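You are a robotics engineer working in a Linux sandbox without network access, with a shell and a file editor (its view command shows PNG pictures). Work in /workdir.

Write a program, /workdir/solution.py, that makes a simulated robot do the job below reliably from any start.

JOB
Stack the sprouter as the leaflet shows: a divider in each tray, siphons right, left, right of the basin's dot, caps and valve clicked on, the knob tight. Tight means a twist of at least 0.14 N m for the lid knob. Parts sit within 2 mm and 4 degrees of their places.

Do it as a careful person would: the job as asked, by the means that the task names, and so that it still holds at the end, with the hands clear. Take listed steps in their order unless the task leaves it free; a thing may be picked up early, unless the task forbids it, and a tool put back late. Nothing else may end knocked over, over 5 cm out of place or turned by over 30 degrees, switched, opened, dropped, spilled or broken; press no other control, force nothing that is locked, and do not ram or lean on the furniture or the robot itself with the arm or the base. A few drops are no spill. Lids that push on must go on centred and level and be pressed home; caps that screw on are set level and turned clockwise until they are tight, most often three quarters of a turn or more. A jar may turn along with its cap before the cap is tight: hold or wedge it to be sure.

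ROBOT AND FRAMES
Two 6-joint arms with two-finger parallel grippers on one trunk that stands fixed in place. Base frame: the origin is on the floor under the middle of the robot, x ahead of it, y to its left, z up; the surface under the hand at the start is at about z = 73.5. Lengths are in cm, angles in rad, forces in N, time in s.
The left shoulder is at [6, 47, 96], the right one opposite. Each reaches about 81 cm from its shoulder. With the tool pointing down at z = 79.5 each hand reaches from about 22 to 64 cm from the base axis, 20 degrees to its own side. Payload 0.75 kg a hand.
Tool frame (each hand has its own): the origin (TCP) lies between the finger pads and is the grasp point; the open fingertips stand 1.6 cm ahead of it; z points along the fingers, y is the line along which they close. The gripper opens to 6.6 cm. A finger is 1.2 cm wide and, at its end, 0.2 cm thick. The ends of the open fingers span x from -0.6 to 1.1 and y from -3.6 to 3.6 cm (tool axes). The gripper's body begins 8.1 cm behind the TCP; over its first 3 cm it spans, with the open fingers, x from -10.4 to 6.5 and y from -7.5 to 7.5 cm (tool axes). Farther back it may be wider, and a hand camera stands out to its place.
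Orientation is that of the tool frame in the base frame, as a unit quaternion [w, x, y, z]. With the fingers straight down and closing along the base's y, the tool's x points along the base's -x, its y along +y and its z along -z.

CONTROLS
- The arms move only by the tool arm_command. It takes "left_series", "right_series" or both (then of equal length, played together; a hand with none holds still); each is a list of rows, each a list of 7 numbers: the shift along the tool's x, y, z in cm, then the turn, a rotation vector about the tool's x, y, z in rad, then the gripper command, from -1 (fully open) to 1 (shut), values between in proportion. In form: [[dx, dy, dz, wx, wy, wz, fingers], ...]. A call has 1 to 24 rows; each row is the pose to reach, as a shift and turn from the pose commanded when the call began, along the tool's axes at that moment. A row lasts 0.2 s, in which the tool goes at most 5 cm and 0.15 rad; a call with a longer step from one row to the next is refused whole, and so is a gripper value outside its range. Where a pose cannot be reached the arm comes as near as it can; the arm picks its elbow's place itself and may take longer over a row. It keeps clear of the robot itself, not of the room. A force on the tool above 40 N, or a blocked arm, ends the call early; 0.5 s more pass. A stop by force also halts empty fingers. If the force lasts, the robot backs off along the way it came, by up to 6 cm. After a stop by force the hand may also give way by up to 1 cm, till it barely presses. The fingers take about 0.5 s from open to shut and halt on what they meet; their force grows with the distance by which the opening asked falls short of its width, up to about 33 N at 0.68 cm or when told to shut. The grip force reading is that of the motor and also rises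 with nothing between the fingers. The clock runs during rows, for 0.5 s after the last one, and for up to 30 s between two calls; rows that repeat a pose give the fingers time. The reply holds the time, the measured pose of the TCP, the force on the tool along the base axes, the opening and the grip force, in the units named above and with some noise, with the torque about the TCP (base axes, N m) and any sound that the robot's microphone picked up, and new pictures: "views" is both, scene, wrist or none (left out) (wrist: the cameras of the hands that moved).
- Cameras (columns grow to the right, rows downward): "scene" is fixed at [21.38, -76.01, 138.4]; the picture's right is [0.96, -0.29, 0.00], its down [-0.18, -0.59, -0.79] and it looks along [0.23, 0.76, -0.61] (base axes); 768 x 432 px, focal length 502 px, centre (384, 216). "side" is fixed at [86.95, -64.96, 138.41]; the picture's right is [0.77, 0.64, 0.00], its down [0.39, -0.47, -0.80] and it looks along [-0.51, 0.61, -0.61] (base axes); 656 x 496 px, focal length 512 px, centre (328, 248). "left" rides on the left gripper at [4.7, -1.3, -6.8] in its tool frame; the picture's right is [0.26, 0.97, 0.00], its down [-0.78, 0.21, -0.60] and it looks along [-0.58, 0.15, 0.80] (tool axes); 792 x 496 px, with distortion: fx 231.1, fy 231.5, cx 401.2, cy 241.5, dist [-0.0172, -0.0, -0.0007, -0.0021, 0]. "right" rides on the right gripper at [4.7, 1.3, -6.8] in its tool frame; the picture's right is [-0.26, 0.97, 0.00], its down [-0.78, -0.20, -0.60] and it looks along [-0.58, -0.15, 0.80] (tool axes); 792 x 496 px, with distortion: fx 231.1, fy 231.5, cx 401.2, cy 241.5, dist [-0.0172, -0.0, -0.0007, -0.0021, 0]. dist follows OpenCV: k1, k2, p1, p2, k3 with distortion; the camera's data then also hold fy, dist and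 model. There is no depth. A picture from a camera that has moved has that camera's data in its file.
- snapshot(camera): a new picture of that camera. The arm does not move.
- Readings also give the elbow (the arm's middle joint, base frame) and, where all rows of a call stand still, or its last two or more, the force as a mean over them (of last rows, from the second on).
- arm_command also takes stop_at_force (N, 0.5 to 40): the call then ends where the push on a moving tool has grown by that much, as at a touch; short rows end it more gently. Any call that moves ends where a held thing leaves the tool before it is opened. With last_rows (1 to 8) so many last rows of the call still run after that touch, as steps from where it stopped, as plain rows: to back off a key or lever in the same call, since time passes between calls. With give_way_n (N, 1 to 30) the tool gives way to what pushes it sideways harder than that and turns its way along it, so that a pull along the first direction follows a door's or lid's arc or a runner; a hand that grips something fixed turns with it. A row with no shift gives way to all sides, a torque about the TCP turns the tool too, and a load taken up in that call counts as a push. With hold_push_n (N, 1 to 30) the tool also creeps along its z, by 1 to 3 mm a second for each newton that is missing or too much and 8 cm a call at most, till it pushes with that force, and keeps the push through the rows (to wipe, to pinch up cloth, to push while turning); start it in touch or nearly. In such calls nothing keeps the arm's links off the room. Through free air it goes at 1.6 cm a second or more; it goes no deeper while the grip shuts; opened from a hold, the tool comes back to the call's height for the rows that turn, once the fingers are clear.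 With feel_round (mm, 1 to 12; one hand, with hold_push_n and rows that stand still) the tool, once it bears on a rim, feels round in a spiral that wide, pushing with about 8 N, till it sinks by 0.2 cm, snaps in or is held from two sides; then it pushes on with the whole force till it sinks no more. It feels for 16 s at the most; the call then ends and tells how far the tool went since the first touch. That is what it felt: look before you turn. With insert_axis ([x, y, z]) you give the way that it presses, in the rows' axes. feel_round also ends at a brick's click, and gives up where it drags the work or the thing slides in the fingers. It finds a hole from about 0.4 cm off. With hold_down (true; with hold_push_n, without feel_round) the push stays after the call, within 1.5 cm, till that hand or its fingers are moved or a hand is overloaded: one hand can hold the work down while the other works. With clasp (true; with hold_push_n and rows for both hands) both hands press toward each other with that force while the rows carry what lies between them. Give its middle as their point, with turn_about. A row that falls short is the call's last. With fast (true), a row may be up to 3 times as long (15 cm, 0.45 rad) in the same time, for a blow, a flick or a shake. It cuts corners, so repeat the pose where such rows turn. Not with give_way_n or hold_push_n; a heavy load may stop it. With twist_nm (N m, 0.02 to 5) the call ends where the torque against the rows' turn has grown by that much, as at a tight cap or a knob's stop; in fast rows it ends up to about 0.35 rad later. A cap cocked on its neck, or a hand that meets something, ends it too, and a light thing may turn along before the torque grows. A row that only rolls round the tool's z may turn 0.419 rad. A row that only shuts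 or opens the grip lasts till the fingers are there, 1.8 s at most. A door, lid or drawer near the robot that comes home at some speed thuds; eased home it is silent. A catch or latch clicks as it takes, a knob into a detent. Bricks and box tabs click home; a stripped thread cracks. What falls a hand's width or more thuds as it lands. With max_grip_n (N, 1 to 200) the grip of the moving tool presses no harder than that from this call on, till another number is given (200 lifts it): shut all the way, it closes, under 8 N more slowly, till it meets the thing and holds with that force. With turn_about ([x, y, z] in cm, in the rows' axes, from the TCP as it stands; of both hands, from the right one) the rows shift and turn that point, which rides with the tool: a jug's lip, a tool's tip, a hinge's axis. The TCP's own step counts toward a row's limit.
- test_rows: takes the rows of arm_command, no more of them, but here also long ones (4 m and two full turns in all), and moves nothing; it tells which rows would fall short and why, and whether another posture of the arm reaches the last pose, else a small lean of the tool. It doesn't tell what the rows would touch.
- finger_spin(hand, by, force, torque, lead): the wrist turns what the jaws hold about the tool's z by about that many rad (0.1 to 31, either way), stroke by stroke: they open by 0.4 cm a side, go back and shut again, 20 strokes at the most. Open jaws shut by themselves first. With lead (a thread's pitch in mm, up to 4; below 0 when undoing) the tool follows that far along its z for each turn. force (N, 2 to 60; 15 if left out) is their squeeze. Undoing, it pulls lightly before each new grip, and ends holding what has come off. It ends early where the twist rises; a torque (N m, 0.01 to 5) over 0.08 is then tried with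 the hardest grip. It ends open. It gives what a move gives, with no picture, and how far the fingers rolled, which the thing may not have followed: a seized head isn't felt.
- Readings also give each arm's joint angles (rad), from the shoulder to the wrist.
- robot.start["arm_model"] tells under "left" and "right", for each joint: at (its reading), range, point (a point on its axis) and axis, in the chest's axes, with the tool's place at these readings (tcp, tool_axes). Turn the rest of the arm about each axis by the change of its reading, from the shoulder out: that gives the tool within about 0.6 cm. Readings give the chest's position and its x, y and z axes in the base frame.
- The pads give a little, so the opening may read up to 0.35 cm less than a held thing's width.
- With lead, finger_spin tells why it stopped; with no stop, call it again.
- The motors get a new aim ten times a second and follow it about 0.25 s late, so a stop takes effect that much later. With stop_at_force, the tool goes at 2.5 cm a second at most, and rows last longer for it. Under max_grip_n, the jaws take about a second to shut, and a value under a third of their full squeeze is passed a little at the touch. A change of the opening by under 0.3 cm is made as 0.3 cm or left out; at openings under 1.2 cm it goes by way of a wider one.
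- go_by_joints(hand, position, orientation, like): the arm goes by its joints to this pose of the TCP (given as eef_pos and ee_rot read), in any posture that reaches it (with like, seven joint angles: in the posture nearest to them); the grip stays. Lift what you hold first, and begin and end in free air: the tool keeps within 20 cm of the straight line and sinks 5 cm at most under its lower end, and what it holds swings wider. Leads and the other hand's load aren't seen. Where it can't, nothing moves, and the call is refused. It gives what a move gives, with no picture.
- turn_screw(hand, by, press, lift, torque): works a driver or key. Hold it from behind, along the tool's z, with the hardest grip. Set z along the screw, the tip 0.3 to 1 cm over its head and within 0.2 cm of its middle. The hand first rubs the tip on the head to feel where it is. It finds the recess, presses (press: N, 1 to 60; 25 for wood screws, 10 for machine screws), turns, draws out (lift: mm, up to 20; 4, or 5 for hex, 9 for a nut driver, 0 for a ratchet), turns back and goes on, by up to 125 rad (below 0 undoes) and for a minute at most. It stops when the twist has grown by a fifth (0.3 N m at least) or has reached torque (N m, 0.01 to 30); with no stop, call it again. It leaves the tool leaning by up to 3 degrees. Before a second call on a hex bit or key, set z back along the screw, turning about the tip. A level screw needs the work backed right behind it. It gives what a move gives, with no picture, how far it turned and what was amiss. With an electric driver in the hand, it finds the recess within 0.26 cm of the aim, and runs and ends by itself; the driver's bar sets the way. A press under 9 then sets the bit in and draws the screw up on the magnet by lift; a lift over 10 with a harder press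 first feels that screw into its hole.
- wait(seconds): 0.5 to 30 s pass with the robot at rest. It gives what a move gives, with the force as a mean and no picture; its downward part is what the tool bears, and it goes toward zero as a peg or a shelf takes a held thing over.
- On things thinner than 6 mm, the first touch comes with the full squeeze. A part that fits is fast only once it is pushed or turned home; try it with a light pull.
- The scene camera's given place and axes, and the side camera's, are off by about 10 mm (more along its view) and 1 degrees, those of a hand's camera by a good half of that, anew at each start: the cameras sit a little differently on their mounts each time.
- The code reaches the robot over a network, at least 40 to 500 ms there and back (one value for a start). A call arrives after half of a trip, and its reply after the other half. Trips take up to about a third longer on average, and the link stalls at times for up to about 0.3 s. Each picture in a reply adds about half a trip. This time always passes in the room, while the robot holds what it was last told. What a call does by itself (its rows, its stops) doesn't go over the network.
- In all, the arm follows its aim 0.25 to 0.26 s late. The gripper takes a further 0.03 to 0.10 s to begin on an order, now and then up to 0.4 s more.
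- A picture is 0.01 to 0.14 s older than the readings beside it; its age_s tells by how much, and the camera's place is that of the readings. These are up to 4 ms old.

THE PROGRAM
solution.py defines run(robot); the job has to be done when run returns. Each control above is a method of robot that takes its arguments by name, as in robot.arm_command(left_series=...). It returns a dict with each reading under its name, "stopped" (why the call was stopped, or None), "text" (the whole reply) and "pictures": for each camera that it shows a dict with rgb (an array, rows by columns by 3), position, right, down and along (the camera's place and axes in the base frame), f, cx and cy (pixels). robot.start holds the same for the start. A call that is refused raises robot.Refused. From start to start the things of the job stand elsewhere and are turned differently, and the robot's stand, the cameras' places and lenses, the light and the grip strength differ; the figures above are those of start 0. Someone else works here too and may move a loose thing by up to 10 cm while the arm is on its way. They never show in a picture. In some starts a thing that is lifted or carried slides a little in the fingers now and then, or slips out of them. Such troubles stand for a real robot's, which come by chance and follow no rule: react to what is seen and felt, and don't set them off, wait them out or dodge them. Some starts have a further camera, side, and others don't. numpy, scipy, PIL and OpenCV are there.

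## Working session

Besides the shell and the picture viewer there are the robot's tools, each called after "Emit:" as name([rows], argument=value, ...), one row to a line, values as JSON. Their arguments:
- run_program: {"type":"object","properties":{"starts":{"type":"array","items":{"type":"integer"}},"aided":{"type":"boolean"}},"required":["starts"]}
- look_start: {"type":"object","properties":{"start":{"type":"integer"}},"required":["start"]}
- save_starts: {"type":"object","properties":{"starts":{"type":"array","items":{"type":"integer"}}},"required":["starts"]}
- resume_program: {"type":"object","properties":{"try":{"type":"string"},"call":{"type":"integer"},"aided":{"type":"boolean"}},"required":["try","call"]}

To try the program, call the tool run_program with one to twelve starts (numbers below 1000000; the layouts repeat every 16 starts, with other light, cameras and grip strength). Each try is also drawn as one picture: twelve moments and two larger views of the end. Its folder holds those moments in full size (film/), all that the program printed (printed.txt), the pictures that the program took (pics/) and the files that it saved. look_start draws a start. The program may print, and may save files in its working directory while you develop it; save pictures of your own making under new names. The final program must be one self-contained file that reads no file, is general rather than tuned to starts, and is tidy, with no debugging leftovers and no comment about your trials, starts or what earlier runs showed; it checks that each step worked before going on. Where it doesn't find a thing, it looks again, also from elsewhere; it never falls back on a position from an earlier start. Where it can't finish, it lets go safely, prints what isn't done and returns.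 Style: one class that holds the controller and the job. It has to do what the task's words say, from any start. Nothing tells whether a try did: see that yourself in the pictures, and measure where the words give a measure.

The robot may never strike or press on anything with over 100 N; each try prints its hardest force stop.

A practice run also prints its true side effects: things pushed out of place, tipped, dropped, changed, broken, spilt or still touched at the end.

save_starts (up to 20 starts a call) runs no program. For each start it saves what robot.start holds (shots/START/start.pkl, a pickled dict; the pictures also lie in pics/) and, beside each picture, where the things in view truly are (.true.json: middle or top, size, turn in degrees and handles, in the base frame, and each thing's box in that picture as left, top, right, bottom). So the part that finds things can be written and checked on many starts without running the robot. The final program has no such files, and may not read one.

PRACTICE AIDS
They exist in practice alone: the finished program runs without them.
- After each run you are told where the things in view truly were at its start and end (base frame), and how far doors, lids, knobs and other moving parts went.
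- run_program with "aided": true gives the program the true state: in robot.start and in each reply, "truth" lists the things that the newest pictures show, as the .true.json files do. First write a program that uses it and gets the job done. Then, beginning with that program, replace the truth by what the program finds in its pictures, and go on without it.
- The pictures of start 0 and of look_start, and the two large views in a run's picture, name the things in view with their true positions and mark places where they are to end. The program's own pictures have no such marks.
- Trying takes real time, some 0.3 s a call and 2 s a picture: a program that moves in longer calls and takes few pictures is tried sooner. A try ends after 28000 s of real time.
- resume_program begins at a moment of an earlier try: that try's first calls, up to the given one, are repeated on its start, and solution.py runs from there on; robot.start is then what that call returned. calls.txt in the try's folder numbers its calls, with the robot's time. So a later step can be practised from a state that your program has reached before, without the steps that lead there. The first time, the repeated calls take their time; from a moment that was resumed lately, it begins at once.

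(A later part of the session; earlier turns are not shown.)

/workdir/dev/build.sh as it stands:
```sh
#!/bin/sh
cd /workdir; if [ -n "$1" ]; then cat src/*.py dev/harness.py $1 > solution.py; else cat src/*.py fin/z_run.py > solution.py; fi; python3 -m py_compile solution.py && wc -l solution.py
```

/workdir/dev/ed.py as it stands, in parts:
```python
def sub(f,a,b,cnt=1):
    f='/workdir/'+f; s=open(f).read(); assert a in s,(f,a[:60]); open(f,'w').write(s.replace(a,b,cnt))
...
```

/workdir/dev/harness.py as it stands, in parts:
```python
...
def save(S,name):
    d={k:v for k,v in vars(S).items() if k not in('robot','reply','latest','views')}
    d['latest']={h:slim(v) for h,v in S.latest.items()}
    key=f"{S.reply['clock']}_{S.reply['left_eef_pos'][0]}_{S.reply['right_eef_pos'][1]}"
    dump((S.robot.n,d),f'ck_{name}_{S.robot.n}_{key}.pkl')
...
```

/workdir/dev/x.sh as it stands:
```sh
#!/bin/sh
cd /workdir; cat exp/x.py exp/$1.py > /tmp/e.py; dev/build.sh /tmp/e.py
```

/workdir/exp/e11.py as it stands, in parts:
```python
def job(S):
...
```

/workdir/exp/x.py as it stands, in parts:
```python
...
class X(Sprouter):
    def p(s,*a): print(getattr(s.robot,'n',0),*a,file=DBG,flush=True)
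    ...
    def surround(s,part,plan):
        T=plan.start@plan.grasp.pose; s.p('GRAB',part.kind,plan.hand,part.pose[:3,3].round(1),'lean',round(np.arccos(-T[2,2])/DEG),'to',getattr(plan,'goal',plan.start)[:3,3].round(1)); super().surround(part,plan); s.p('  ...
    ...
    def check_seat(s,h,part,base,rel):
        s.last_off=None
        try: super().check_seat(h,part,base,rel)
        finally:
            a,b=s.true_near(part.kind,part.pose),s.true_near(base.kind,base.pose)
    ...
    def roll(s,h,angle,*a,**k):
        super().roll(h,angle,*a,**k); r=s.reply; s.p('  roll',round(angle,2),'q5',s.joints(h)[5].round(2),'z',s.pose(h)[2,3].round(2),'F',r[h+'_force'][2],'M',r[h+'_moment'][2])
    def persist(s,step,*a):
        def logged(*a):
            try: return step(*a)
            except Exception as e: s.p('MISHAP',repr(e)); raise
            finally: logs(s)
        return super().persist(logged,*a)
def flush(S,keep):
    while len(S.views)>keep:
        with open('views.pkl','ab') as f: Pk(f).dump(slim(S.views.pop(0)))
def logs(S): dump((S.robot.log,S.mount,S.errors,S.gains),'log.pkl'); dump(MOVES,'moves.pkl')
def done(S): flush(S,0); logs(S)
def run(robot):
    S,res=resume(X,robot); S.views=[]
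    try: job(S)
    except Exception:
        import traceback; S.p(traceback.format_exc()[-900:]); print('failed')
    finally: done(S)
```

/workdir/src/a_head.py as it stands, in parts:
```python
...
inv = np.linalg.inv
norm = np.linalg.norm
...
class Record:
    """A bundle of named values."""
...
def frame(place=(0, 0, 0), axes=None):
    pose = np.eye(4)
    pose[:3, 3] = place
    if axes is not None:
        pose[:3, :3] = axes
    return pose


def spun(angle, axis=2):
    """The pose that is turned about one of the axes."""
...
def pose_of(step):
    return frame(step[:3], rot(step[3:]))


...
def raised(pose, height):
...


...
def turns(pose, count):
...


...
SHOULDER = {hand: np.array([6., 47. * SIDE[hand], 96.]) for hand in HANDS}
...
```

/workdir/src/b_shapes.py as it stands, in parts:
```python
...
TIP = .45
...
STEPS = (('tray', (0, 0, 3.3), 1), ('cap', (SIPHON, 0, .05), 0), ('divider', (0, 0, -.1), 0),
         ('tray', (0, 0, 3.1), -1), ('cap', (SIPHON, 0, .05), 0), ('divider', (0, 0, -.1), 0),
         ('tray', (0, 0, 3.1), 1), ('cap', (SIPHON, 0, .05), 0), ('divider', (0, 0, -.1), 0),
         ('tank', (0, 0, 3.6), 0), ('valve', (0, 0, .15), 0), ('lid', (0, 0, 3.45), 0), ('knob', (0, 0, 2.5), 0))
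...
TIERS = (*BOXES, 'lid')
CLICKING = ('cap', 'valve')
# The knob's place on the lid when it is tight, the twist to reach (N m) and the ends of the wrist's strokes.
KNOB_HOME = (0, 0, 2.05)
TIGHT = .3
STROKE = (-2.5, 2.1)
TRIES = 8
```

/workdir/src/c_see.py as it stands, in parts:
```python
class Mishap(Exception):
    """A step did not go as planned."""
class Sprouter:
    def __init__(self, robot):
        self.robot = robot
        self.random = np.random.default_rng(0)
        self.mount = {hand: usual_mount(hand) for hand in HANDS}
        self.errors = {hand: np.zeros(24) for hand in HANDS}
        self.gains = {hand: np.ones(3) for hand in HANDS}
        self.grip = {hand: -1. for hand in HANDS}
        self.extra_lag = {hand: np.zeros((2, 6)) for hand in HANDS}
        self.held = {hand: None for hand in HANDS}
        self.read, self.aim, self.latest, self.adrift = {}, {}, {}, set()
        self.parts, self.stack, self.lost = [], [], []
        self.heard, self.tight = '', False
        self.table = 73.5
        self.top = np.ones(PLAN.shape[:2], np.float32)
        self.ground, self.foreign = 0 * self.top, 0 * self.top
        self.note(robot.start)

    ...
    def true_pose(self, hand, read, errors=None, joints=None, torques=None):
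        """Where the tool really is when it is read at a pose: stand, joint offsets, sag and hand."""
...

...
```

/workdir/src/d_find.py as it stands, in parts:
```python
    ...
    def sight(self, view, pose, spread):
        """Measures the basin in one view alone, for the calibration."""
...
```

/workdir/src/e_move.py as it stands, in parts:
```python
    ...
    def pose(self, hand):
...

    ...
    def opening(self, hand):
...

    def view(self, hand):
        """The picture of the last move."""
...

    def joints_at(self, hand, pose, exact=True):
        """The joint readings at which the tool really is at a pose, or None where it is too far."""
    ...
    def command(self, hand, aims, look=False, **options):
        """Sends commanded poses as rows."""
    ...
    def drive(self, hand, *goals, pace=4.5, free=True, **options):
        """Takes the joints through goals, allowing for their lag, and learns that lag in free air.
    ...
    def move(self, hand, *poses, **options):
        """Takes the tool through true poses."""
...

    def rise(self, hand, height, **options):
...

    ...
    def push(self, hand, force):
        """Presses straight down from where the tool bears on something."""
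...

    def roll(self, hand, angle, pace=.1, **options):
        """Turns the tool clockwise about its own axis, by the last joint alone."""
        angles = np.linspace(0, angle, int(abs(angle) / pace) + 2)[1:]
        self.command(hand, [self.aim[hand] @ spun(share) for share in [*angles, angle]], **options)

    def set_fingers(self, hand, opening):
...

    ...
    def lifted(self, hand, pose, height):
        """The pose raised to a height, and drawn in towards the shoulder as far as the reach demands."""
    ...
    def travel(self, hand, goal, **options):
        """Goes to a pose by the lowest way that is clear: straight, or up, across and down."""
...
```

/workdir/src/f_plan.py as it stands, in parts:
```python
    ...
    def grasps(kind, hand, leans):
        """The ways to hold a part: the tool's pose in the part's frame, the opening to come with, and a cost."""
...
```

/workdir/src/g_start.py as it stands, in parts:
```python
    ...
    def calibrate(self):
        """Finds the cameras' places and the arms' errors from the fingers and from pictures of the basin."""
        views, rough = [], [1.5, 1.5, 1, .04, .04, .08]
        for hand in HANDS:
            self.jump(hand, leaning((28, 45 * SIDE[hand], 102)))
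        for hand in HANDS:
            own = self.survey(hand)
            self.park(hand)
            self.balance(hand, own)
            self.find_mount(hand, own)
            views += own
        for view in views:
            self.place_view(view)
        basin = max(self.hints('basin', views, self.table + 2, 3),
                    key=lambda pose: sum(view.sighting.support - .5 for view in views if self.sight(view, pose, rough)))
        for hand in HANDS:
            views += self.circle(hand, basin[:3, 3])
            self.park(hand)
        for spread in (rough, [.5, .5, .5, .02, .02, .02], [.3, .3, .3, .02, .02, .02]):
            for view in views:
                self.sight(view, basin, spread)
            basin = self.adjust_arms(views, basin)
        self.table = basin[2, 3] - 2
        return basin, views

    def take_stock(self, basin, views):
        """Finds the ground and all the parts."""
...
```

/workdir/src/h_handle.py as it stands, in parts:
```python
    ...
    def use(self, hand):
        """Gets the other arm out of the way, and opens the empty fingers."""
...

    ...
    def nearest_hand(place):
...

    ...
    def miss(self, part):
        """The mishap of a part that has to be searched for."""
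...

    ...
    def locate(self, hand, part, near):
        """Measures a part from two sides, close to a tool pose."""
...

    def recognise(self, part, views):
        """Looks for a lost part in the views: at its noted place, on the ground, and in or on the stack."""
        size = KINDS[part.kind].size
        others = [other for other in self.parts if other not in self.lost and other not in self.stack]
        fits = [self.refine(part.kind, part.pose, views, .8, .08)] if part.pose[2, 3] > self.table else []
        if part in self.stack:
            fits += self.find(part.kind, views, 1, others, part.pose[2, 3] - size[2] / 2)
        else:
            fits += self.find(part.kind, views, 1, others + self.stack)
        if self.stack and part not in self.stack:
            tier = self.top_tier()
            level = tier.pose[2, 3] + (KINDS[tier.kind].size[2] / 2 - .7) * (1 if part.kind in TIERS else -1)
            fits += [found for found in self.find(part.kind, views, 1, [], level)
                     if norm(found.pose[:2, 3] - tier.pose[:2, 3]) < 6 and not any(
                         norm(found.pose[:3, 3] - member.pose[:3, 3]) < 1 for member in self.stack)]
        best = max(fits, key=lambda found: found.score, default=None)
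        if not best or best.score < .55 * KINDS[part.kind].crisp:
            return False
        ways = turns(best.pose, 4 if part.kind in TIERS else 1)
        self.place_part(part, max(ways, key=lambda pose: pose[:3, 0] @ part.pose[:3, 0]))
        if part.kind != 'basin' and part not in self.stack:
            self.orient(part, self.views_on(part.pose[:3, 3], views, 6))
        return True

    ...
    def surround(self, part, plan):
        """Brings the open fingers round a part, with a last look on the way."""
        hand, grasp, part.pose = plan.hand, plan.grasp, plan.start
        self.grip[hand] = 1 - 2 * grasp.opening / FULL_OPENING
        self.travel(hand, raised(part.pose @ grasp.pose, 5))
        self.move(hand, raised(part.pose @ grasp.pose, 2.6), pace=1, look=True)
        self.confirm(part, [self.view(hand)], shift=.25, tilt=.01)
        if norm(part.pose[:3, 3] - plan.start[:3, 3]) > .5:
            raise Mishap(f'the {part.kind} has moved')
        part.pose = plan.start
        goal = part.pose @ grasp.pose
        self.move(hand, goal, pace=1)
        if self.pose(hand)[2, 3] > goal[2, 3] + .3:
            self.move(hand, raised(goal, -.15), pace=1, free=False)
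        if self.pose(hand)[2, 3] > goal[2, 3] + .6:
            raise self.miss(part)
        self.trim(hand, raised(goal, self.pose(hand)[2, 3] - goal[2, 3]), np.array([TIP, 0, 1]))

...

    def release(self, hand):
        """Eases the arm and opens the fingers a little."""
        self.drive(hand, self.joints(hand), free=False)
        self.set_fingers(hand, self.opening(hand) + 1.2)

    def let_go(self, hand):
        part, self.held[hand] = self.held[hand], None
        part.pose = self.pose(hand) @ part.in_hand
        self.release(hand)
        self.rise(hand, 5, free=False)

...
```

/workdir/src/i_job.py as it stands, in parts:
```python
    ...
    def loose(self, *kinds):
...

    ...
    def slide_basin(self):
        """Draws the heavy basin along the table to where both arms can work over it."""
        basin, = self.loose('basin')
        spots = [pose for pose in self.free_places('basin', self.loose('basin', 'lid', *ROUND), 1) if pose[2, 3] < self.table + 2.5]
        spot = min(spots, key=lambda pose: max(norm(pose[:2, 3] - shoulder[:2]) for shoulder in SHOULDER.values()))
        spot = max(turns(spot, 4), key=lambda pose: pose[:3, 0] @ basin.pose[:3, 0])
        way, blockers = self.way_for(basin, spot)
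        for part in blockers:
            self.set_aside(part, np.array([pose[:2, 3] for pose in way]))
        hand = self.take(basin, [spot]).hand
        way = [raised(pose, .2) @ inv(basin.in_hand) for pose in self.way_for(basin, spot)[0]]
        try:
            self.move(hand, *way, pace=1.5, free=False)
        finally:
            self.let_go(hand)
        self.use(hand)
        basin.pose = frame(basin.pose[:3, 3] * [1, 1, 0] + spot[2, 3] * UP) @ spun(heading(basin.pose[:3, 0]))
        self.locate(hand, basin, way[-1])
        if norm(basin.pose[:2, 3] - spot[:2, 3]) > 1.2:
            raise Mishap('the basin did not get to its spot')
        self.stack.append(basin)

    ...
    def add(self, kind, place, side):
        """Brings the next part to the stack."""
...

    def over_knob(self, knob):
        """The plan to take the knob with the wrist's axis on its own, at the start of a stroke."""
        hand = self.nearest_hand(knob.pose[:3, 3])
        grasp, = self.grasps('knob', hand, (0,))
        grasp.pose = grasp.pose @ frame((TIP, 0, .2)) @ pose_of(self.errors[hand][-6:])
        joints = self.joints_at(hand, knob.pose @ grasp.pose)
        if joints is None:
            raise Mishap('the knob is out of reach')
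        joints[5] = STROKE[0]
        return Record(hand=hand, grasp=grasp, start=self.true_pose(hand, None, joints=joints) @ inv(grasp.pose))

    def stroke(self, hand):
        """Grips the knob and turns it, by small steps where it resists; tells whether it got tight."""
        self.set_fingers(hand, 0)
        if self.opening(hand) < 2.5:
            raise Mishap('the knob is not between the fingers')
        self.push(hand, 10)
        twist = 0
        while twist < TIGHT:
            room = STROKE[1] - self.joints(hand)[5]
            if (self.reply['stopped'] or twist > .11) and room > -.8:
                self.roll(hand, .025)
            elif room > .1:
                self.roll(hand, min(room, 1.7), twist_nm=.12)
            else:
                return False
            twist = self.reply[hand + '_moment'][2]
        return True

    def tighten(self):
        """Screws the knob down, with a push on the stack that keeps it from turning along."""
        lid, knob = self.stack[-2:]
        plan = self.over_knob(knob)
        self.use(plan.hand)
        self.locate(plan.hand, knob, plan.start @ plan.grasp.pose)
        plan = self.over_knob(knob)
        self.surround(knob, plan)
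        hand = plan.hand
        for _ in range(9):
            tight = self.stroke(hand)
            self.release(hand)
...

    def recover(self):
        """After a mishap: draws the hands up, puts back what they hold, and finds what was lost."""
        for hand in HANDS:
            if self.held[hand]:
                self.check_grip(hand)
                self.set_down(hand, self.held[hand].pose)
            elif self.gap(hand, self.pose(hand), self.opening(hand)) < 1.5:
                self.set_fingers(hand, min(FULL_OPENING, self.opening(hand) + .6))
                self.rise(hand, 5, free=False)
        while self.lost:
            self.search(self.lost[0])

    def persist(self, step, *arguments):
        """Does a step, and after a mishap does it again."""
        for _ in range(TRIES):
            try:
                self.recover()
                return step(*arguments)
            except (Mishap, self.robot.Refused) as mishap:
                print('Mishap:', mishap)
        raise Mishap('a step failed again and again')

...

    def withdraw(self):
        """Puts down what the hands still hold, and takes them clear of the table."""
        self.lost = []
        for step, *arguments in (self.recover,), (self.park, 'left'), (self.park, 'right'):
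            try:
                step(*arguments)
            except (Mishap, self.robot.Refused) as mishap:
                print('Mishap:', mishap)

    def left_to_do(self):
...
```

```bash
cd /workdir; ls exp; cat exp/e9.py 2>/dev/null | head -60; echo ------; cat exp/e10.py | head -60; cat runs/017_start9/dbg.txt | cut -c1-200 | tail -60
```

```text
e1.py
e10.py
e11.py
e2.py
e3.py
e4.py
e5.py
e6.py
e7.py
e8.py
e9.py
x.py
def job(S):
    knob=S.stack[-1]; h='right'
    S.p('wrist errors',{k:v.reshape(4,6)[3].round(3) for k,v in S.errors.items()})
    # where does the robot keep off its platform?
    for place,yaw,lean,tw in (((42,-20,84),0,41,0),((42,-20,84),180,41,0),((42,-20,84),90,41,0),((36,-30,84),0,0,0),((36,-30,84),180,0,0),((36,-30,84),90,0,0)):
        T=leaning(place,yaw*DEG,lean*DEG,tw); q=joints_for(h,T)
        if strain_of(q)==np.inf: S.p('skip',place,yaw,lean); continue
        for dz in (0,-6):
            aims=[frame((-k,0,dz))@T for k in np.linspace(0,22,23)]
            rows=[[*step_of(inv(S.aim[h])@a).tolist(),-1] for a in [raised(T,20)]+aims]
            try: t=S.robot.test_rows(right_series=rows)['text']
            except Exception as e: t=repr(e)
            S.p('TEST',place,yaw,lean,dz,t[:330].replace('\n',' | '))
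    grasp=S.grasps('knob',h,(0,))[0]; grasp.pose=grasp.pose@frame((TIP,0,0))
    def over():
        q=S.joints_at(h,knob.pose@grasp.pose); q[5]=-2.4
        return Record(hand=h,grasp=grasp,start=S.true_pose(h,None,joints=q)@inv(grasp.pose),goal=knob.pose)
    S.use(h); S.locate(h,knob,over().start@grasp.pose); plan=over(); S.surround(knob,plan); S.set_fingers(h,0); S.push(h,8); save(S,'gripped')
    def show(tag):
        r=S.reply; S.p(tag,'q5',S.joints(h)[5].round(3),'lag',((S.joints(h)-joints_for(h,S.aim[h]))*1000).round(1),f6(S.pose(h),plan.start@grasp.pose),'F',r[h+'_force'],'M',r[h+'_moment'],'w',S.opening(h),[(t['name'][-4:],t['centre'],t['yaw']) for t in r.get('truth') or [] if t['name'] in('lid knob','sprouter lid','sprouter basin')])
    show('start')
    for stroke in range(2):
        while S.joints(h)[5]<2.6:
            a=S.aim[h]; S.command(h,[a@spun(.25*k/5) for k in (1,2,3,4,5,5)],look=True); show('roll')
            if abs(S.reply[h+'_moment'][2])>.9 or 'crack' in S.heard: return
        S.set_fingers(h,4.6); a=S.aim[h]; S.command(h,[a@spun(-.4*k) for k in range(1,13)]); S.set_fingers(h,0); show('again')
------
def job(S):
    knob=S.stack[-1]; h='right'
    grasp=S.grasps('knob',h,(0,))[0]; grasp.pose=grasp.pose@frame((TIP,0,0))
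    def over():
        q=S.joints_at(h,knob.pose@grasp.pose); q[5]=-2.5
        return Record(hand=h,grasp=grasp,start=S.true_pose(h,None,joints=q)@inv(grasp.pose),goal=knob.pose)
    S.use(h); S.locate(h,knob,over().start@grasp.pose); plan=over(); S.surround(knob,plan)
    def show(tag):
        r=S.reply; S.p(tag,r['clock'],'q5',S.joints(h)[5].round(3),'lag',((S.joints(h)-joints_for(h,S.aim[h]))*1000).round(0)[[1,5]],f6(S.pose(h),plan.start@grasp.pose),'F',r[h+'_force'][2],'M',r[h+'_moment'][2],'w',S.opening(h),[(t['name'][-4:],t['centre'],t['yaw']) for t in r.get('truth') or [] if t['name'] in('lid knob','sprouter lid','sprouter basin')])
    for stroke in range(8):
        S.set_fingers(h,0); S.push(h,6)
        a=S.aim[h]; S.command(h,[a@spun(.25*k) for k in range(1,21)],look=True,twist_nm=.13); show('stroke')
        if S.reply['stopped']: break
        S.drive(h,S.joints(h),free=False); S.set_fingers(h,4.6); a=S.aim[h]; S.command(h,[a@spun(-5/13*k) for k in range(1,14)]); show('back')
    S.push(h,8)
    for k in range(24):
        a=S.aim[h]; S.command(h,[a@spun(.015*(1+k//8)*j) for j in (1,2,2,2)],look=True); show('step')
        if k%4==0: S.note(S.robot.wait(seconds=.5)); show('wait')
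        if 'crack' in S.heard or S.joints(h)[5]>3: break
610   fit knob/2 0.41 seen 2.0: 0.5 0.1 -0.9 0
610 GRAB knob right [33.6 -0.  94.5] lean 0 to [33.6 -0.  94.5]
612   fit knob/1 0.49 seen 1.0: 2 1.4 0.6 0.4
614   miss 0.4 -0.1 -2.6 0 0.2 -0.1
616   push 6 -0.1 0.1 -0.4 -0.1 0 0 F [2.0, 3.8, 11.9]
617 stroke 1548.5 q5 2.491 lag [ -1. -10.] 2 0 -3.2 0 -0.1 74 F 4.3 M 0.03 w 3.03 [('asin', [34.1, 0.4, 75.5], -87.0), (' lid', [34.2, 0.3, 92.1], 3.0), ('knob', [34.2, 0.3, 94.4], -56.0)]
620 back 1554.1 q5 -2.503 lag [12.  4.] 0.8 -0.9 -2.2 -0.4 -0.2 0.2 F -3.4 M -0.05 w 4.62 [('asin', [34.1, 0.4, 75.5], -87.0), (' lid', [34.2, 0.3, 92.0], 3.0), ('knob', [34.2, 0.3, 94.4], -56.0)]
622   push 6 0 0.1 -0.3 -0.1 -0.1 0 F [-4.7, -7.2, 2.3]
623 stroke 1561.5 q5 2.488 lag [-5. -9.] 1.8 -0.8 -3.3 -0.3 0 74.2 F 5.5 M 0.03 w 3.03 [('asin', [34.1, 0.4, 75.5], -87.0), (' lid', [34.2, 0.2, 92.0], 3.0), ('knob', [34.2, 0.2, 94.4], 18.0)]
626 back 1567.0 q5 -2.504 lag [10.  7.] 1.5 -1.5 0.5 -0.3 -0.4 0.1 F -3.1 M 0.0 w 4.62 [('asin', [34.1, 0.4, 75.5], -87.0), (' lid', [34.2, 0.2, 92.0], 3.0), ('knob', [34.2, 0.2, 94.4], 18.0)]
628   push 6 -0.1 0.4 -0.3 -0.1 0 0 F [-6.1, -9.6, 2.6]
629 stroke 1574.3 q5 2.484 lag [-3. -8.] 1.7 -0.7 -0.1 -0.2 -0.1 74.5 F 2.1 M 0.0 w 3.03 [('asin', [34.1, 0.4, 75.5], -87.0), (' lid', [34.2, 0.2, 92.0], 3.0), ('knob', [34.2, 0.2, 94.3], 92.0)]
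632 back 1580.0 q5 -2.505 lag [10.  9.] 1.2 -0.1 3.7 0 -0.7 0.4 F 1.9 M -0.02 w 4.62 [('asin', [34.1, 0.4, 75.5], -87.0), (' lid', [34.2, 0.2, 92.0], 3.0), ('knob', [34.2, 0.2, 94.3], 92.0)]
634   push 6 0 0 -0.2 0 0 0 F [-5.2, -7.5, 1.3]
635 stroke 1587.5 q5 2.48 lag [ -3. -10.] 1.3 -0.7 1.2 -0.3 -0.3 74.8 F 2.4 M 0.06 w 3.03 [('asin', [34.1, 0.4, 75.5], -87.0), (' lid', [34.1, 0.1, 92.0], 3.0), ('knob', [34.1, 0.1, 94.2], 166.0)]
638 back 1593.2 q5 -2.517 lag [14.  2.] 0.1 -1 -0.6 -0.4 -0.4 1.1 F 0.9 M 0.02 w 4.62 [('asin', [34.1, 0.4, 75.5], -87.0), (' lid', [34.1, 0.2, 92.0], 3.0), ('knob', [34.1, 0.2, 94.2], 166.0)]
640   push 6 -0.1 0 -1 0 0 0 F [-4.6, -7.0, 0.7]
641   > stopped in row 20 (right hand): the torque grew by the amount asked
641 stroke 1601.1 q5 2.453 lag [0. 0.] 1.1 -1.2 -1.7 -0.6 0.2 76.3 F 6.8 M -0.05 w 3.03 [('asin', [34.1, 0.4, 75.5], -87.0), (' lid', [34.1, 0.2, 92.0], 3.0), ('knob', [34.1, 0.2, 94.1], -119.0)]
642   push 8 -0.1 0.1 2.1 0 0 0.2 F [-6.0, -11.1, 0.2]
643 step 1603.6 q5 2.459 lag [ -3. -26.] 1 -0.9 0.5 -0.5 0.3 76 F 0.0 M 0.1 w 3.03 [('asin', [34.1, 0.4, 75.5], -87.0), (' lid', [34.1, 0.2, 92.2], 2.0), ('knob', [34.1, 0.2, 94.3], -119.0)]
644 wait 1604.7 q5 2.462 lag [ -3. -23.] 1.1 -0.8 0.5 -0.5 0.3 75.8 F 0.3 M 0.05 w 3.03 [('asin', [34.1, 0.4, 75.5], -87.0), (' lid', [34.1, 0.2, 92.2], 2.0), ('knob', [34.1, 0.2, 94.3], -119.0)]
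645 step 1606.1 q5 2.481 lag [ -4. -34.] 1.2 -0.3 0.1 -0.5 0 74.8 F 1.9 M 0.2 w 3.03 [('asin', [34.1, 0.4, 75.5], -87.0), (' lid', [34.1, 0.3, 92.2], 1.0), ('knob', [34.1, 0.3, 94.3], -120.0)]
646 step 1607.5 q5 2.511 lag [ -2. -34.] 1.3 0.2 0 -0.5 0 73.1 F 0.5 M 0.22 w 3.03 [('asin', [34.1, 0.4, 75.5], -87.0), (' lid', [34.1, 0.3, 92.2], 1.0), ('knob', [34.1, 0.3, 94.3], -122.0)]
647 step 1608.8 q5 2.537 lag [ -4. -38.] 1.4 0.2 -1.6 -0.4 0 71.5 F -0.4 M 0.22 w 3.03 [('asin', [34.1, 0.4, 75.5], -87.0), (' lid', [34.1, 0.3, 92.1], 1.0), ('knob', [34.1, 0.3, 94.1], -123.0)]
648 step 1610.2 q5 2.563 lag [ -4. -42.] 1.2 0.2 -1.5 -0.5 0 70.1 F 0.6 M 0.25 w 3.03 [('asin', [34.1, 0.4, 75.5], -87.0), (' lid', [34.1, 0.3, 92.1], 1.0), ('knob', [34.1, 0.3, 94.1], -125.0)]
649 wait 1611.3 q5 2.563 lag [ -4. -42.] 1.2 0.2 -1.5 -0.5 0 70.1 F 0.6 M 0.29 w 3.03 [('asin', [34.1, 0.4, 75.5], -87.0), (' lid', [34.1, 0.3, 92.1], 1.0), ('knob', [34.1, 0.3, 94.1], -125.0)]
650 step 1612.7 q5 2.593 lag [ -5. -42.] 1.2 0.1 -1.5 -0.5 -0.1 68.4 F 0.6 M 0.28 w 3.03 [('asin', [34.1, 0.4, 75.5], -87.0), (' lid', [34.1, 0.3, 92.1], 1.0), ('knob', [34.1, 0.3, 94.1], -126.0)]
651 step 1614.0 q5 2.624 lag [ -2. -41.] 1.2 0.3 -1.5 -0.5 0 66.6 F 3.7 M 0.26 w 3.03 [('asin', [34.1, 0.4, 75.5], -87.0), (' lid', [34.1, 0.3, 92.1], 0.0), ('knob', [34.1, 0.3, 94.1], -128.0)]
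652 step 1615.4 q5 2.655 lag [ -3. -40.] 1.1 0.3 -1.5 -0.4 0 64.8 F 3.4 M 0.29 w 3.03 [('asin', [34.1, 0.4, 75.5], -87.0), (' lid', [34.1, 0.3, 92.1], 0.0), ('knob', [34.1, 0.3, 94.1], -130.0)]
653 step 1616.8 q5 2.716 lag [ -1. -39.] 0.4 0.2 -1.2 -0.6 0.1 61.4 F 1.7 M 0.28 w 3.03 [('asin', [34.1, 0.4, 75.5], -87.0), (' lid', [34.1, 0.3, 92.1], 0.0), ('knob', [34.1, 0.3, 94.2], -133.0)]
654 wait 1617.9 q5 2.716 lag [ -1. -39.] 0.5 0.2 -1.2 -0.6 0.1 61.4 F 0.7 M 0.28 w 3.03 [('asin', [34.1, 0.4, 75.5], -87.0), (' lid', [34.1, 0.3, 92.1], 0.0), ('knob', [34.1, 0.3, 94.2], -133.0)]
655 step 1619.2 q5 2.759 lag [ -3. -56.] 0.3 0.7 -1.5 -0.5 -0.1 59 F 3.2 M 0.43 w 3.03 [('asin', [34.1, 0.4, 75.5], -87.0), (' lid', [34.1, 0.4, 92.1], 0.0), ('knob', [34.1, 0.4, 94.1], -134.0)]
656 step 1620.6 q5 2.811 lag [ -2. -64.] -0.3 -0.7 -0.8 -0.9 0.3 55.9 F -0.6 M 0.44 w 3.03 [('asin', [34.0, 0.3, 75.5], -90.0), (' lid', [34.0, 0.3, 92.1], -3.0), ('knob', [34.0, 0.3, 94.2], -136.0)]
657 step 1622.0 q5 2.857 lag [ -0. -78.] -0.1 -0.2 -1.1 -0.8 0.2 53.3 F 4.3 M 0.57 w 3.03 [('asin', [34.0, 0.3, 75.5], -90.0), (' lid', [34.0, 0.3, 92.1], -3.0), ('knob', [34.0, 0.3, 94.2], -136.0)]
658 step 1623.4 q5 2.932 lag [ -1. -63.] -1.4 0 -0.9 -0.9 0.2 49.2 F 0.1 M 0.5 w 3.03 [('asin', [33.9, 0.3, 75.5], -94.0), (' lid', [33.9, 0.3, 92.1], -7.0), ('knob', [33.9, 0.3, 94.2], -140.0)]
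659 wait 1624.5 q5 2.932 lag [ -0. -63.] -1.4 0.1 -0.9 -0.9 0.2 49.2 F 0.2 M 0.51 w 3.03 [('asin', [33.9, 0.3, 75.5], -94.0), (' lid', [33.9, 0.3, 92.1], -7.0), ('knob', [33.9, 0.3, 94.2], -140.0)]
660 step 1625.8 q5 2.979 lag [  0. -77.] -1.7 0.2 -0.9 -0.9 0.3 46.5 F 0.1 M 0.57 w 3.03 [('asin', [33.9, 0.3, 75.5], -96.0), (' lid', [33.9, 0.3, 92.1], -9.0), ('knob', [33.9, 0.3, 94.2], -142.0)]
661   > right hand out of reach, approached as far as the arm can: row 4 (row 4: joint 6 at its end (1 is at the shoulder); short by 0.3 cm and 0.035 rad)
661 step 1627.2 q5 2.998 lag [  -0. -117.] -1.7 0.6 -1.5 -0.6 0.3 45.4 F 2.7 M 0.49 w 3.03 [('asin', [33.9, 0.4, 75.5], -97.0), (' lid', [33.9, 0.4, 92.0], -10.0), ('knob', [33.9, 0.4, 94.1], -143.0)]
662   > right hand out of reach, approached as far as the arm can: row 2 (row 2: joint 6 at its end (1 is at the shoulder); short by 0.2 cm and 0.052 rad)
662 step 1628.2 q5 2.999 lag [   1. 6108.] -1.5 0.6 -1.7 -0.6 0.4 45.2 F 7.2 M 0.52 w 3.03 [('asin', [33.9, 0.4, 75.5], -97.0), (' lid', [33.9, 0.4, 92.0], -10.0), ('knob', [33.9, 0.4, 94.1], -143.0)]
663   > right hand out of reach, approached as far as the arm can: row 2 (row 2: joint 6 at its end (1 is at the shoulder); short by 0.2 cm and 0.087 rad)
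663 step 1629.2 q5 3.003 lag [   0. 6021.] -1.3 0.5 -1.6 -0.4 0.5 45 F 6.6 M 0.55 w 3.03 [('asin', [33.9, 0.4, 75.5], -97.0), (' lid', [33.9, 0.4, 92.0], -10.0), ('knob', [33.9, 0.4, 94.1], -143.0)]
664 wait 1630.3 q5 3.002 lag [   2. 6020.] -1.4 0.5 -1.6 -0.3 0.6 45 F 6.3 M 0.49 w 3.03 [('asin', [33.9, 0.4, 75.5], -97.0), (' lid', [33.9, 0.4, 92.1], -10.0), ('knob', [33.9, 0.4, 94.1], -144.0)]
```

```bash
cd /workdir; cat dev/ed.py; cat > /tmp/p.py <<'EOF'
exec(open('dev/ed.py').read())
f='src/i_job.py'
s=open(f).read()
a=s.index("    def over_knob(self, knob):"); b=s.index("    def recover(self):")
s=s[:a]+'''    def over_knob(self, knob):
        """The plan to take the knob with the wrist's axis on its own, at the start of a stroke."""
        hand = self.nearest_hand(knob.pose[:3, 3])
        grasp, = self.grasps('knob', hand, (0,))
        grasp.pose = grasp.pose @ frame((TIP, 0, .6)) @ pose_of(self.errors[hand][-6:])
        joints = self.joints_at(hand, knob.pose @ grasp.pose)
        if joints is None:
            raise Mishap('the knob is out of reach')
        joints[5] = -STROKE / 2
        return Record(hand=hand, grasp=grasp, start=self.true_pose(hand, None, joints=joints) @ inv(grasp.pose))

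    def stroke(self, knob, gently):
        """Grips the knob anew and turns it, with a push that keeps the stack still; tells whether it resisted."""
        plan = self.over_knob(knob)
        hand = plan.hand
        self.surround(knob, plan)
        self.set_fingers(hand, 0)
        if self.opening(hand) < 2.5:
            raise self.miss(knob)
        self.push(hand, 12)
        if gently:
            resisted = any(self.roll(hand, .02)[hand + '_moment'][2] > TIGHT for _ in range(30))
        else:
            resisted = any(self.roll(hand, STROKE / 3, twist_nm=.12)['stopped'] for _ in range(3))
        self.set_fingers(hand, plan.grasp.opening)
        self.rise(hand, 5, free=False)
        return resisted

    def tighten(self):
        """Screws the knob down in long strokes till it is snug, then in small steps till it is tight."""
        lid, knob = self.stack[-2:]
        plan = self.over_knob(knob)
        self.use(plan.hand)
        self.locate(plan.hand, lid, plan.start @ plan.grasp.pose)
        knob.pose = raised(lid.pose @ frame(KNOB_HOME), .2)
        for _ in range(10):
            gently, self.snug = self.snug, self.stroke(knob, self.snug)
            if gently and self.snug:
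                self.check_seat(plan.hand, knob, lid, frame(KNOB_HOME))
                self.tight = True
                return
        raise Mishap('the knob does not get tight')

'''+s[b:]
a=s.index("    def persist(self"); b=s.index("    def withdraw(self):")
s=s[:a]+'''    def advance(self):
        """Does the next step of the job."""
        self.recover()
        if not self.parts:
            self.take_stock(*self.calibrate())
        elif not self.stack:
            self.slide_basin()
        elif len(self.stack) <= len(STEPS):
            self.add(*STEPS[len(self.stack) - 1])
        else:
            self.tighten()

    def work(self):
        """Goes through the steps; after a mishap, a step is done again."""
        failures = []
        while not self.tight and failures.count(len(self.stack)) < TRIES:
            try:
                self.advance()
            except (Mishap, self.robot.Refused) as mishap:
                print('Mishap:', mishap)
                failures.append(len(self.stack))

'''+s[b:]
s=s.replace('''        spot = min(spots, key=lambda pose: max(norm(pose[:2, 3] - shoulder[:2]) for shoulder in SHOULDER.values()))
''','''        spot = min(spots, key=remoteness)
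''').replace('''        basin, = self.loose('basin')
''','''        def remoteness(pose):
            near, far = sorted(norm(pose[:2, 3] - shoulder[:2]) for shoulder in SHOULDER.values())
            return far + 3 * max(0, near - UPRIGHT_REACH)

        basin, = self.loose('basin')
''')
open(f,'w').write(s)
sub('src/b_shapes.py',"STROKE = (-2.5, 2.1)\nTRIES = 8","STROKE = 4.8\n# How far from its shoulder a hand can stand upright over the knob.\nUPRIGHT_REACH = 54\nTRIES = 12")
sub('src/b_shapes.py',"the twist to reach (N m) and the ends of the wrist's strokes.","the twist to reach (N m) and the length of the wrist's strokes.")
sub('src/c_see.py',"self.heard, self.tight = '', False","self.heard, self.snug, self.tight = '', False, False")
sub('src/e_move.py',"        self.command(hand, [self.aim[hand] @ spun(share)","        return self.command(hand, [self.aim[hand] @ spun(share)")
sub('src/h_handle.py',"        self.travel(hand, raised(part.pose @ grasp.pose, 5))\n","        above = part.pose @ grasp.pose\n        self.travel(hand, self.lifted(hand, above, above[2, 3] + 5))\n")
sub('src/h_handle.py',"        self.move(hand, raised(part.pose @ grasp.pose, 2.6), pace=1, look=True)","        self.move(hand, raised(goal, 2.6), pace=1, look=True)")
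sub('src/h_handle.py',"        above = part.pose @ grasp.pose\n        self.travel(hand, self.lifted(hand, above, above[2, 3] + 5))\n","        goal = part.pose @ grasp.pose\n        self.travel(hand, self.lifted(hand, goal, goal[2, 3] + 5))\n")
sub('src/h_handle.py',"        part.pose = plan.start\n        goal = part.pose @ grasp.pose\n","        part.pose = plan.start\n")
sub('src/h_handle.py',"        if part in self.stack:\n            fits +=","        if part in self.stack and part.kind in TIERS:\n            fits +=")
sub('src/h_handle.py',"        ways = turns(best.pose, 4","        if part in self.stack and part.kind not in TIERS and norm(best.pose[:3, 3] - part.pose[:3, 3]) > 1:\n            self.stack.remove(part)\n        ways = turns(best.pose, 4")
sub('src/h_handle.py','''    def release(self, hand):
        """Eases the arm and opens the fingers a little."""
        self.drive(hand, self.joints(hand), free=False)
        self.set_fingers(hand, self.opening(hand) + 1.2)

    def let_go(self, hand):
''','''    def let_go(self, hand):
        """Eases the arm, opens the fingers a little and draws them up."""
''')
sub('src/h_handle.py',"        self.release(hand)\n","        self.drive(hand, self.joints(hand), free=False)\n        self.set_fingers(hand, self.opening(hand) + 1.2)\n")
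sub('src/g_start.py','''                    key=lambda pose: sum(view.sighting.support - .5 for view in views if self.sight(view, pose, rough)))
''','''                    key=lambda pose: sum(view.sighting.support - .5 for view in views if self.sight(view, pose, rough)),
                    default=None)
        if basin is None:
            raise Mishap('the basin was not found')
''')
sub('src/g_start.py','''            for view in views:
                self.sight(view, basin, spread)
''','''            if sum(bool(self.sight(view, basin, spread)) for view in views) < 6:
                raise Mishap('the basin was not seen well enough')
''')
open('fin/z_run.py','w').write('''

def run(robot):
    sprouter = Sprouter(robot)
    sprouter.work()
    sprouter.withdraw()
    if not sprouter.tight:
        print('Not done:', ', '.join(sprouter.left_to_do()))
''')
s=open('exp/x.py').read()
a=s.index("    def persist(s"); b=s.index("def flush(")
s=s[:a]+'''    def advance(s):
        try: super().advance()
        except Exception as e: s.p('MISHAP',repr(e)); raise
        finally: logs(s)
        vars(s).pop('last_fits',0); save(s,s.stack[-1].kind+str(len(s.stack)) if s.stack else 'stock')
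        if not s.stack: s.p('table',s.table,len(s.parts),'lost',[p.kind for p in s.lost],'sightings',len(s.last_misses))
'''+s[b:]
s=s.replace("r[h+'_moment'][2])\n","r[h+'_moment'][2]); return r\n")
open('exp/x.py','w').write(s)
open('exp/e11.py','w').write('''def job(S):
    S.work(); S.withdraw(); S.p('END',S.tight,S.reply['clock'],'cpu',time.process_time(),S.left_to_do())
''')
EOF
python3 /tmp/p.py && dev/x.sh e11; grep -n "def roll" -A3 exp/x.py; grep -n "def surround" -A20 src/h_handle.py
```

```text
def sub(f,a,b,cnt=1):
    f='/workdir/'+f; s=open(f).read(); assert a in s,(f,a[:60]); open(f,'w').write(s.replace(a,b,cnt))
def between(f,a,b,new):
    f='/workdir/'+f; s=open(f).read(); i=s.index(a); j=s.index(b,i) if b else len(s); open(f,'w').write(s[:i]+new+s[j:])
1739 solution.py
48:    def roll(s,h,angle,*a,**k):
49-        super().roll(h,angle,*a,**k); r=s.reply; s.p('  roll',round(angle,2),'q5',s.joints(h)[5].round(2),'z',s.pose(h)[2,3].round(2),'F',r[h+'_force'][2],'M',r[h+'_moment'][2]); return r
50-    def advance(s):
51-        try: super().advance()
88:    def surround(self, part, plan):
89-        """Brings the open fingers round a part, with a last look on the way."""
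90-        hand, grasp, part.pose = plan.hand, plan.grasp, plan.start
91-        self.grip[hand] = 1 - 2 * grasp.opening / FULL_OPENING
92-        goal = part.pose @ grasp.pose
93-        self.travel(hand, self.lifted(hand, goal, goal[2, 3] + 5))
94-        self.move(hand, raised(goal, 2.6), pace=1, look=True)
95-        self.confirm(part, [self.view(hand)], shift=.25, tilt=.01)
96-        if norm(part.pose[:3, 3] - plan.start[:3, 3]) > .5:
97-            raise Mishap(f'the {part.kind} has moved')
98-        part.pose = plan.start
99-        self.move(hand, goal, pace=1)
100-        if self.pose(hand)[2, 3] > goal[2, 3] + .3:
101-            self.move(hand, raised(goal, -.15), pace=1, free=False)
102-        if self.pose(hand)[2, 3] > goal[2, 3] + .6:
103-            raise self.miss(part)
104-        self.trim(hand, raised(goal, self.pose(hand)[2, 3] - goal[2, 3]), np.array([TIP, 0, 1]))
105-
106-    def take(self, part, goals, leans=LEANS):
107-        """Measures and grips a part so that it can be brought to one of the goals."""
108-        plan = self.plan(part, goals, leans)
```

Emit:
resume_program(try="015_start9", call=607, aided=true)

```text
start 9: the program ran to its end; ended at 1772 s after 107 calls; force stops 0; side effects: none; picture: runs/019_start9/film.png
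truly, at the start (base frame, cm): sprouter basin middle [48.7, 5.0, 75.5], turned -72.0 degrees; seed tray middle [36.6, 25.8, 76.3], turned -95.0 degrees; tray divider middle [53.5, -31.4, 75.6], turned -76.0 degrees; seed tray middle [34.7, 43.7, 76.3], turned 179.0 degrees; tray divider middle [54.3, -34.8, 75.6], turned -76.0 degrees; seed tray middle [51.5, 24.6, 76.3], turned -95.0 degrees; tray divider middle [55.1, -38.2, 75.6], turned -76.0 degrees; water tank middle [56.3, 47.2, 76.6], turned 22.0 degrees; sprouter lid middle [48.8, -13.0, 75.9], turned 41.0 degrees; siphon cap middle [37.7, -20.5, 75.3], turned 6.0 degrees; siphon cap middle [33.7, -23.5, 75.3], turned 35.0 degrees; siphon cap middle [40.8, -32.1, 75.3], turned 53.0 degrees; drip valve middle [26.5, -21.4, 74.5], turned -162.0 degrees; lid knob middle [32.4, -30.1, 75.9], turned 77.0 degrees; sprouter parts board middle [46.3, -29.5, 74.4], turned -76.0 degrees; sprouter parts board middle [44.7, 32.5, 74.0], turned -95.0 degrees
truly, at the end (base frame, cm): sprouter basin middle [34.1, 0.4, 75.5], turned -87.0 degrees; seed tray middle [34.1, 0.4, 78.8], turned -88.0 degrees; seed tray middle [34.1, 0.3, 85.0], turned -88.0 degrees; seed tray middle [34.1, 0.3, 81.9], turned 92.0 degrees; water tank middle [34.1, 0.3, 88.6], turned -89.0 degrees; sprouter lid middle [34.1, 0.3, 92.0], turned 1.0 degrees; lid knob middle [34.1, 0.3, 94.1], turned -131.0 degrees; sprouter parts board middle [44.7, 32.5, 74.0], turned -95.0 degrees; sprouter parts board middle [46.4, -29.5, 74.4], turned -76.0 degrees; napkin middle [63.1, -54.4, 75.7], its own corners [[73.9, -54.6, 74.1], [64.1, -50.8, 73.5], [52.1, -51.8, 73.6], [61.0, -60.2, 73.6]], 16% lying open
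nearest checkpoint ['/workdir/runs/015_start9/ck_knob14_607_1527.1_28.32_3.55.pkl'] 1527.1
```

```bash
cd /workdir; cat runs/019_start9/dbg.txt | cut -c1-150 | grep -v "GRAB"
```

```text
610   fit lid/2 0.76 seen 1.9: 0.6 0.2 0.1 0 0 0
612   fit knob/1 0.47 seen 1.0: 0.2 -0.1 2 0
614   miss -0.5 0.1 -0.5 -0.1 0 0.2
616   push 12 0.1 0.2 -0.5 0 0.1 0 F [-3.0, -6.9, 6.8]
617   roll 1.6 q5 -0.81 z 95.41 F 11.9 M 0.05
618   roll 1.6 q5 0.79 z 95.38 F 4.7 M 0.05
619   roll 1.6 q5 2.39 z 95.34 F 10.9 M 0.04
625   fit knob/1 0.47 seen 1.0: 0.1 -0.1 0.8 0
628   miss -0.6 -0.1 -1.3 -0.2 0 0
630   push 12 0.1 0.1 -0.3 -0.1 0.1 0 F [4.0, 6.0, 13.9]
631   roll 1.6 q5 -0.81 z 95.3 F 13.8 M 0.04
632   roll 1.6 q5 0.79 z 95.27 F 8.5 M 0.05
633   roll 1.6 q5 2.39 z 95.24 F 9.1 M 0.07
639   fit knob/1 0.44 seen 1.0: 0.2 -0.8 0.3 0
640   miss 0.1 0.4 -1 -0.2 0 0.1
642   push 12 -0.4 -0.1 -0.4 0 0.1 0.1 F [-2.4, -3.1, 7.4]
643   roll 1.6 q5 -0.81 z 95.35 F 14.8 M 0.06
644   roll 1.6 q5 0.8 z 95.33 F 12.3 M 0.04
645   roll 1.6 q5 2.39 z 95.3 F 7.4 M 0.03
651   fit knob/1 0.48 seen 1.0: 0.1 -0.5 -0.4 0
652   miss 0 0.2 -1.2 -0.1 0.1 0.1
654   push 12 0.3 -0.1 -1.8 0 0 0 F [1.1, -0.3, 7.2]
655   roll 1.6 q5 -0.81 z 95.34 F 8.7 M 0.06
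656   roll 1.6 q5 0.79 z 95.33 F 7.4 M 0.03
657   roll 1.6 q5 2.39 z 95.29 F 7.0 M 0.04
663   fit knob/1 0.40 seen 1.0: -0.4 -1.2 -1 0
665   miss 0.5 0.1 -1 -0.2 -0.3 0.1
667   push 12 0.1 0.3 -0.3 0 0 0 F [-3.1, -4.8, 5.2]
668   roll 1.6 q5 -0.81 z 95.32 F 9.6 M 0.07
669   roll 1.6 q5 0.79 z 95.3 F 12.4 M 0.04
670   roll 1.6 q5 2.39 z 95.27 F 3.4 M 0.02
676   fit knob/1 0.46 seen 1.0: 0.5 -0.8 -1.3 0
678   miss 0.4 -0.1 0.2 0.3 0 0.2
680   push 12 0 -0.3 -1.6 -0.1 0.1 0 F [-5.0, -7.1, 2.1]
681   > stopped in row 11 (right hand): the torque grew by the amount asked
681   roll 1.6 q5 -1.47 z 95.49 F 4.2 M -0.14
686   fit knob/1 0.49 seen 1.0: -0.1 0.5 -2.4 0
691   miss -1.3 -1.1 2.6 -0.4 0.4 -0.1
693   push 12 0.1 0 -0.9 -0.1 -0.1 0 F [0.3, -0.9, 6.1]
694   roll 0.02 q5 -2.4 z 95.77 F 8.6 M 0.16
695   roll 0.02 q5 -2.38 z 95.77 F 6.9 M 0.22
696   roll 0.02 q5 -2.36 z 95.77 F 7.5 M 0.22
697   roll 0.02 q5 -2.34 z 95.77 F 7.0 M 0.23
698   roll 0.02 q5 -2.32 z 95.77 F 7.0 M 0.27
699   roll 0.02 q5 -2.31 z 95.77 F 9.8 M 0.26
700   roll 0.02 q5 -2.28 z 95.75 F 9.7 M 0.22
701   roll 0.02 q5 -2.26 z 95.75 F 6.9 M 0.25
702   roll 0.02 q5 -2.25 z 95.75 F 8.1 M 0.29
703   roll 0.02 q5 -2.23 z 95.75 F 9.7 M 0.29
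704   roll 0.02 q5 -2.21 z 95.75 F 9.7 M 0.27
705   roll 0.02 q5 -2.19 z 95.74 F 12.8 M 0.27
706   roll 0.02 q5 -2.17 z 95.74 F 9.9 M 0.26
707   roll 0.02 q5 -2.15 z 95.74 F 9.8 M 0.31
711   fit knob/2 0.50 seen 2.0: -1 -0.3 -0.5 0
711   fit lid/2 0.80 seen 1.6: -0.9 -0.4 0.1 0 0 -2.1
711   SEAT knob [1.  0.2] -0.5 [0.  0.  2.1] -132.0 0
714 END True 1772.0 cpu 2.00916878 []
```

View /workdir/runs/019_start9/film.png

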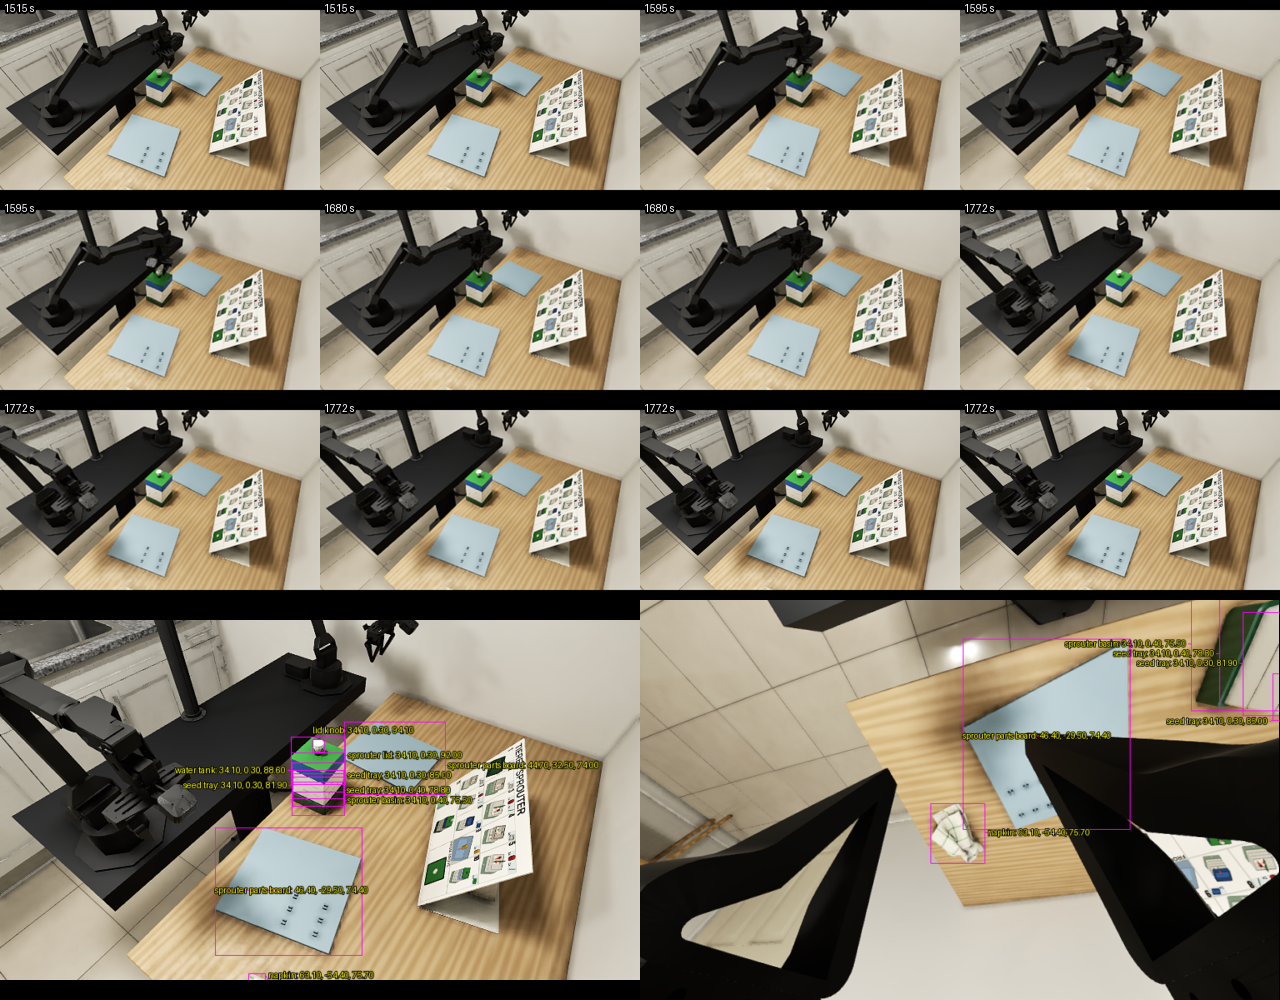

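```bash
cd /workdir
cp -r src src_v19; du -sh runs; df -h /workdir | tail -1
```

```text
1.9G	runs
/dev/vda        252G  3.4G   78G   5% /
```

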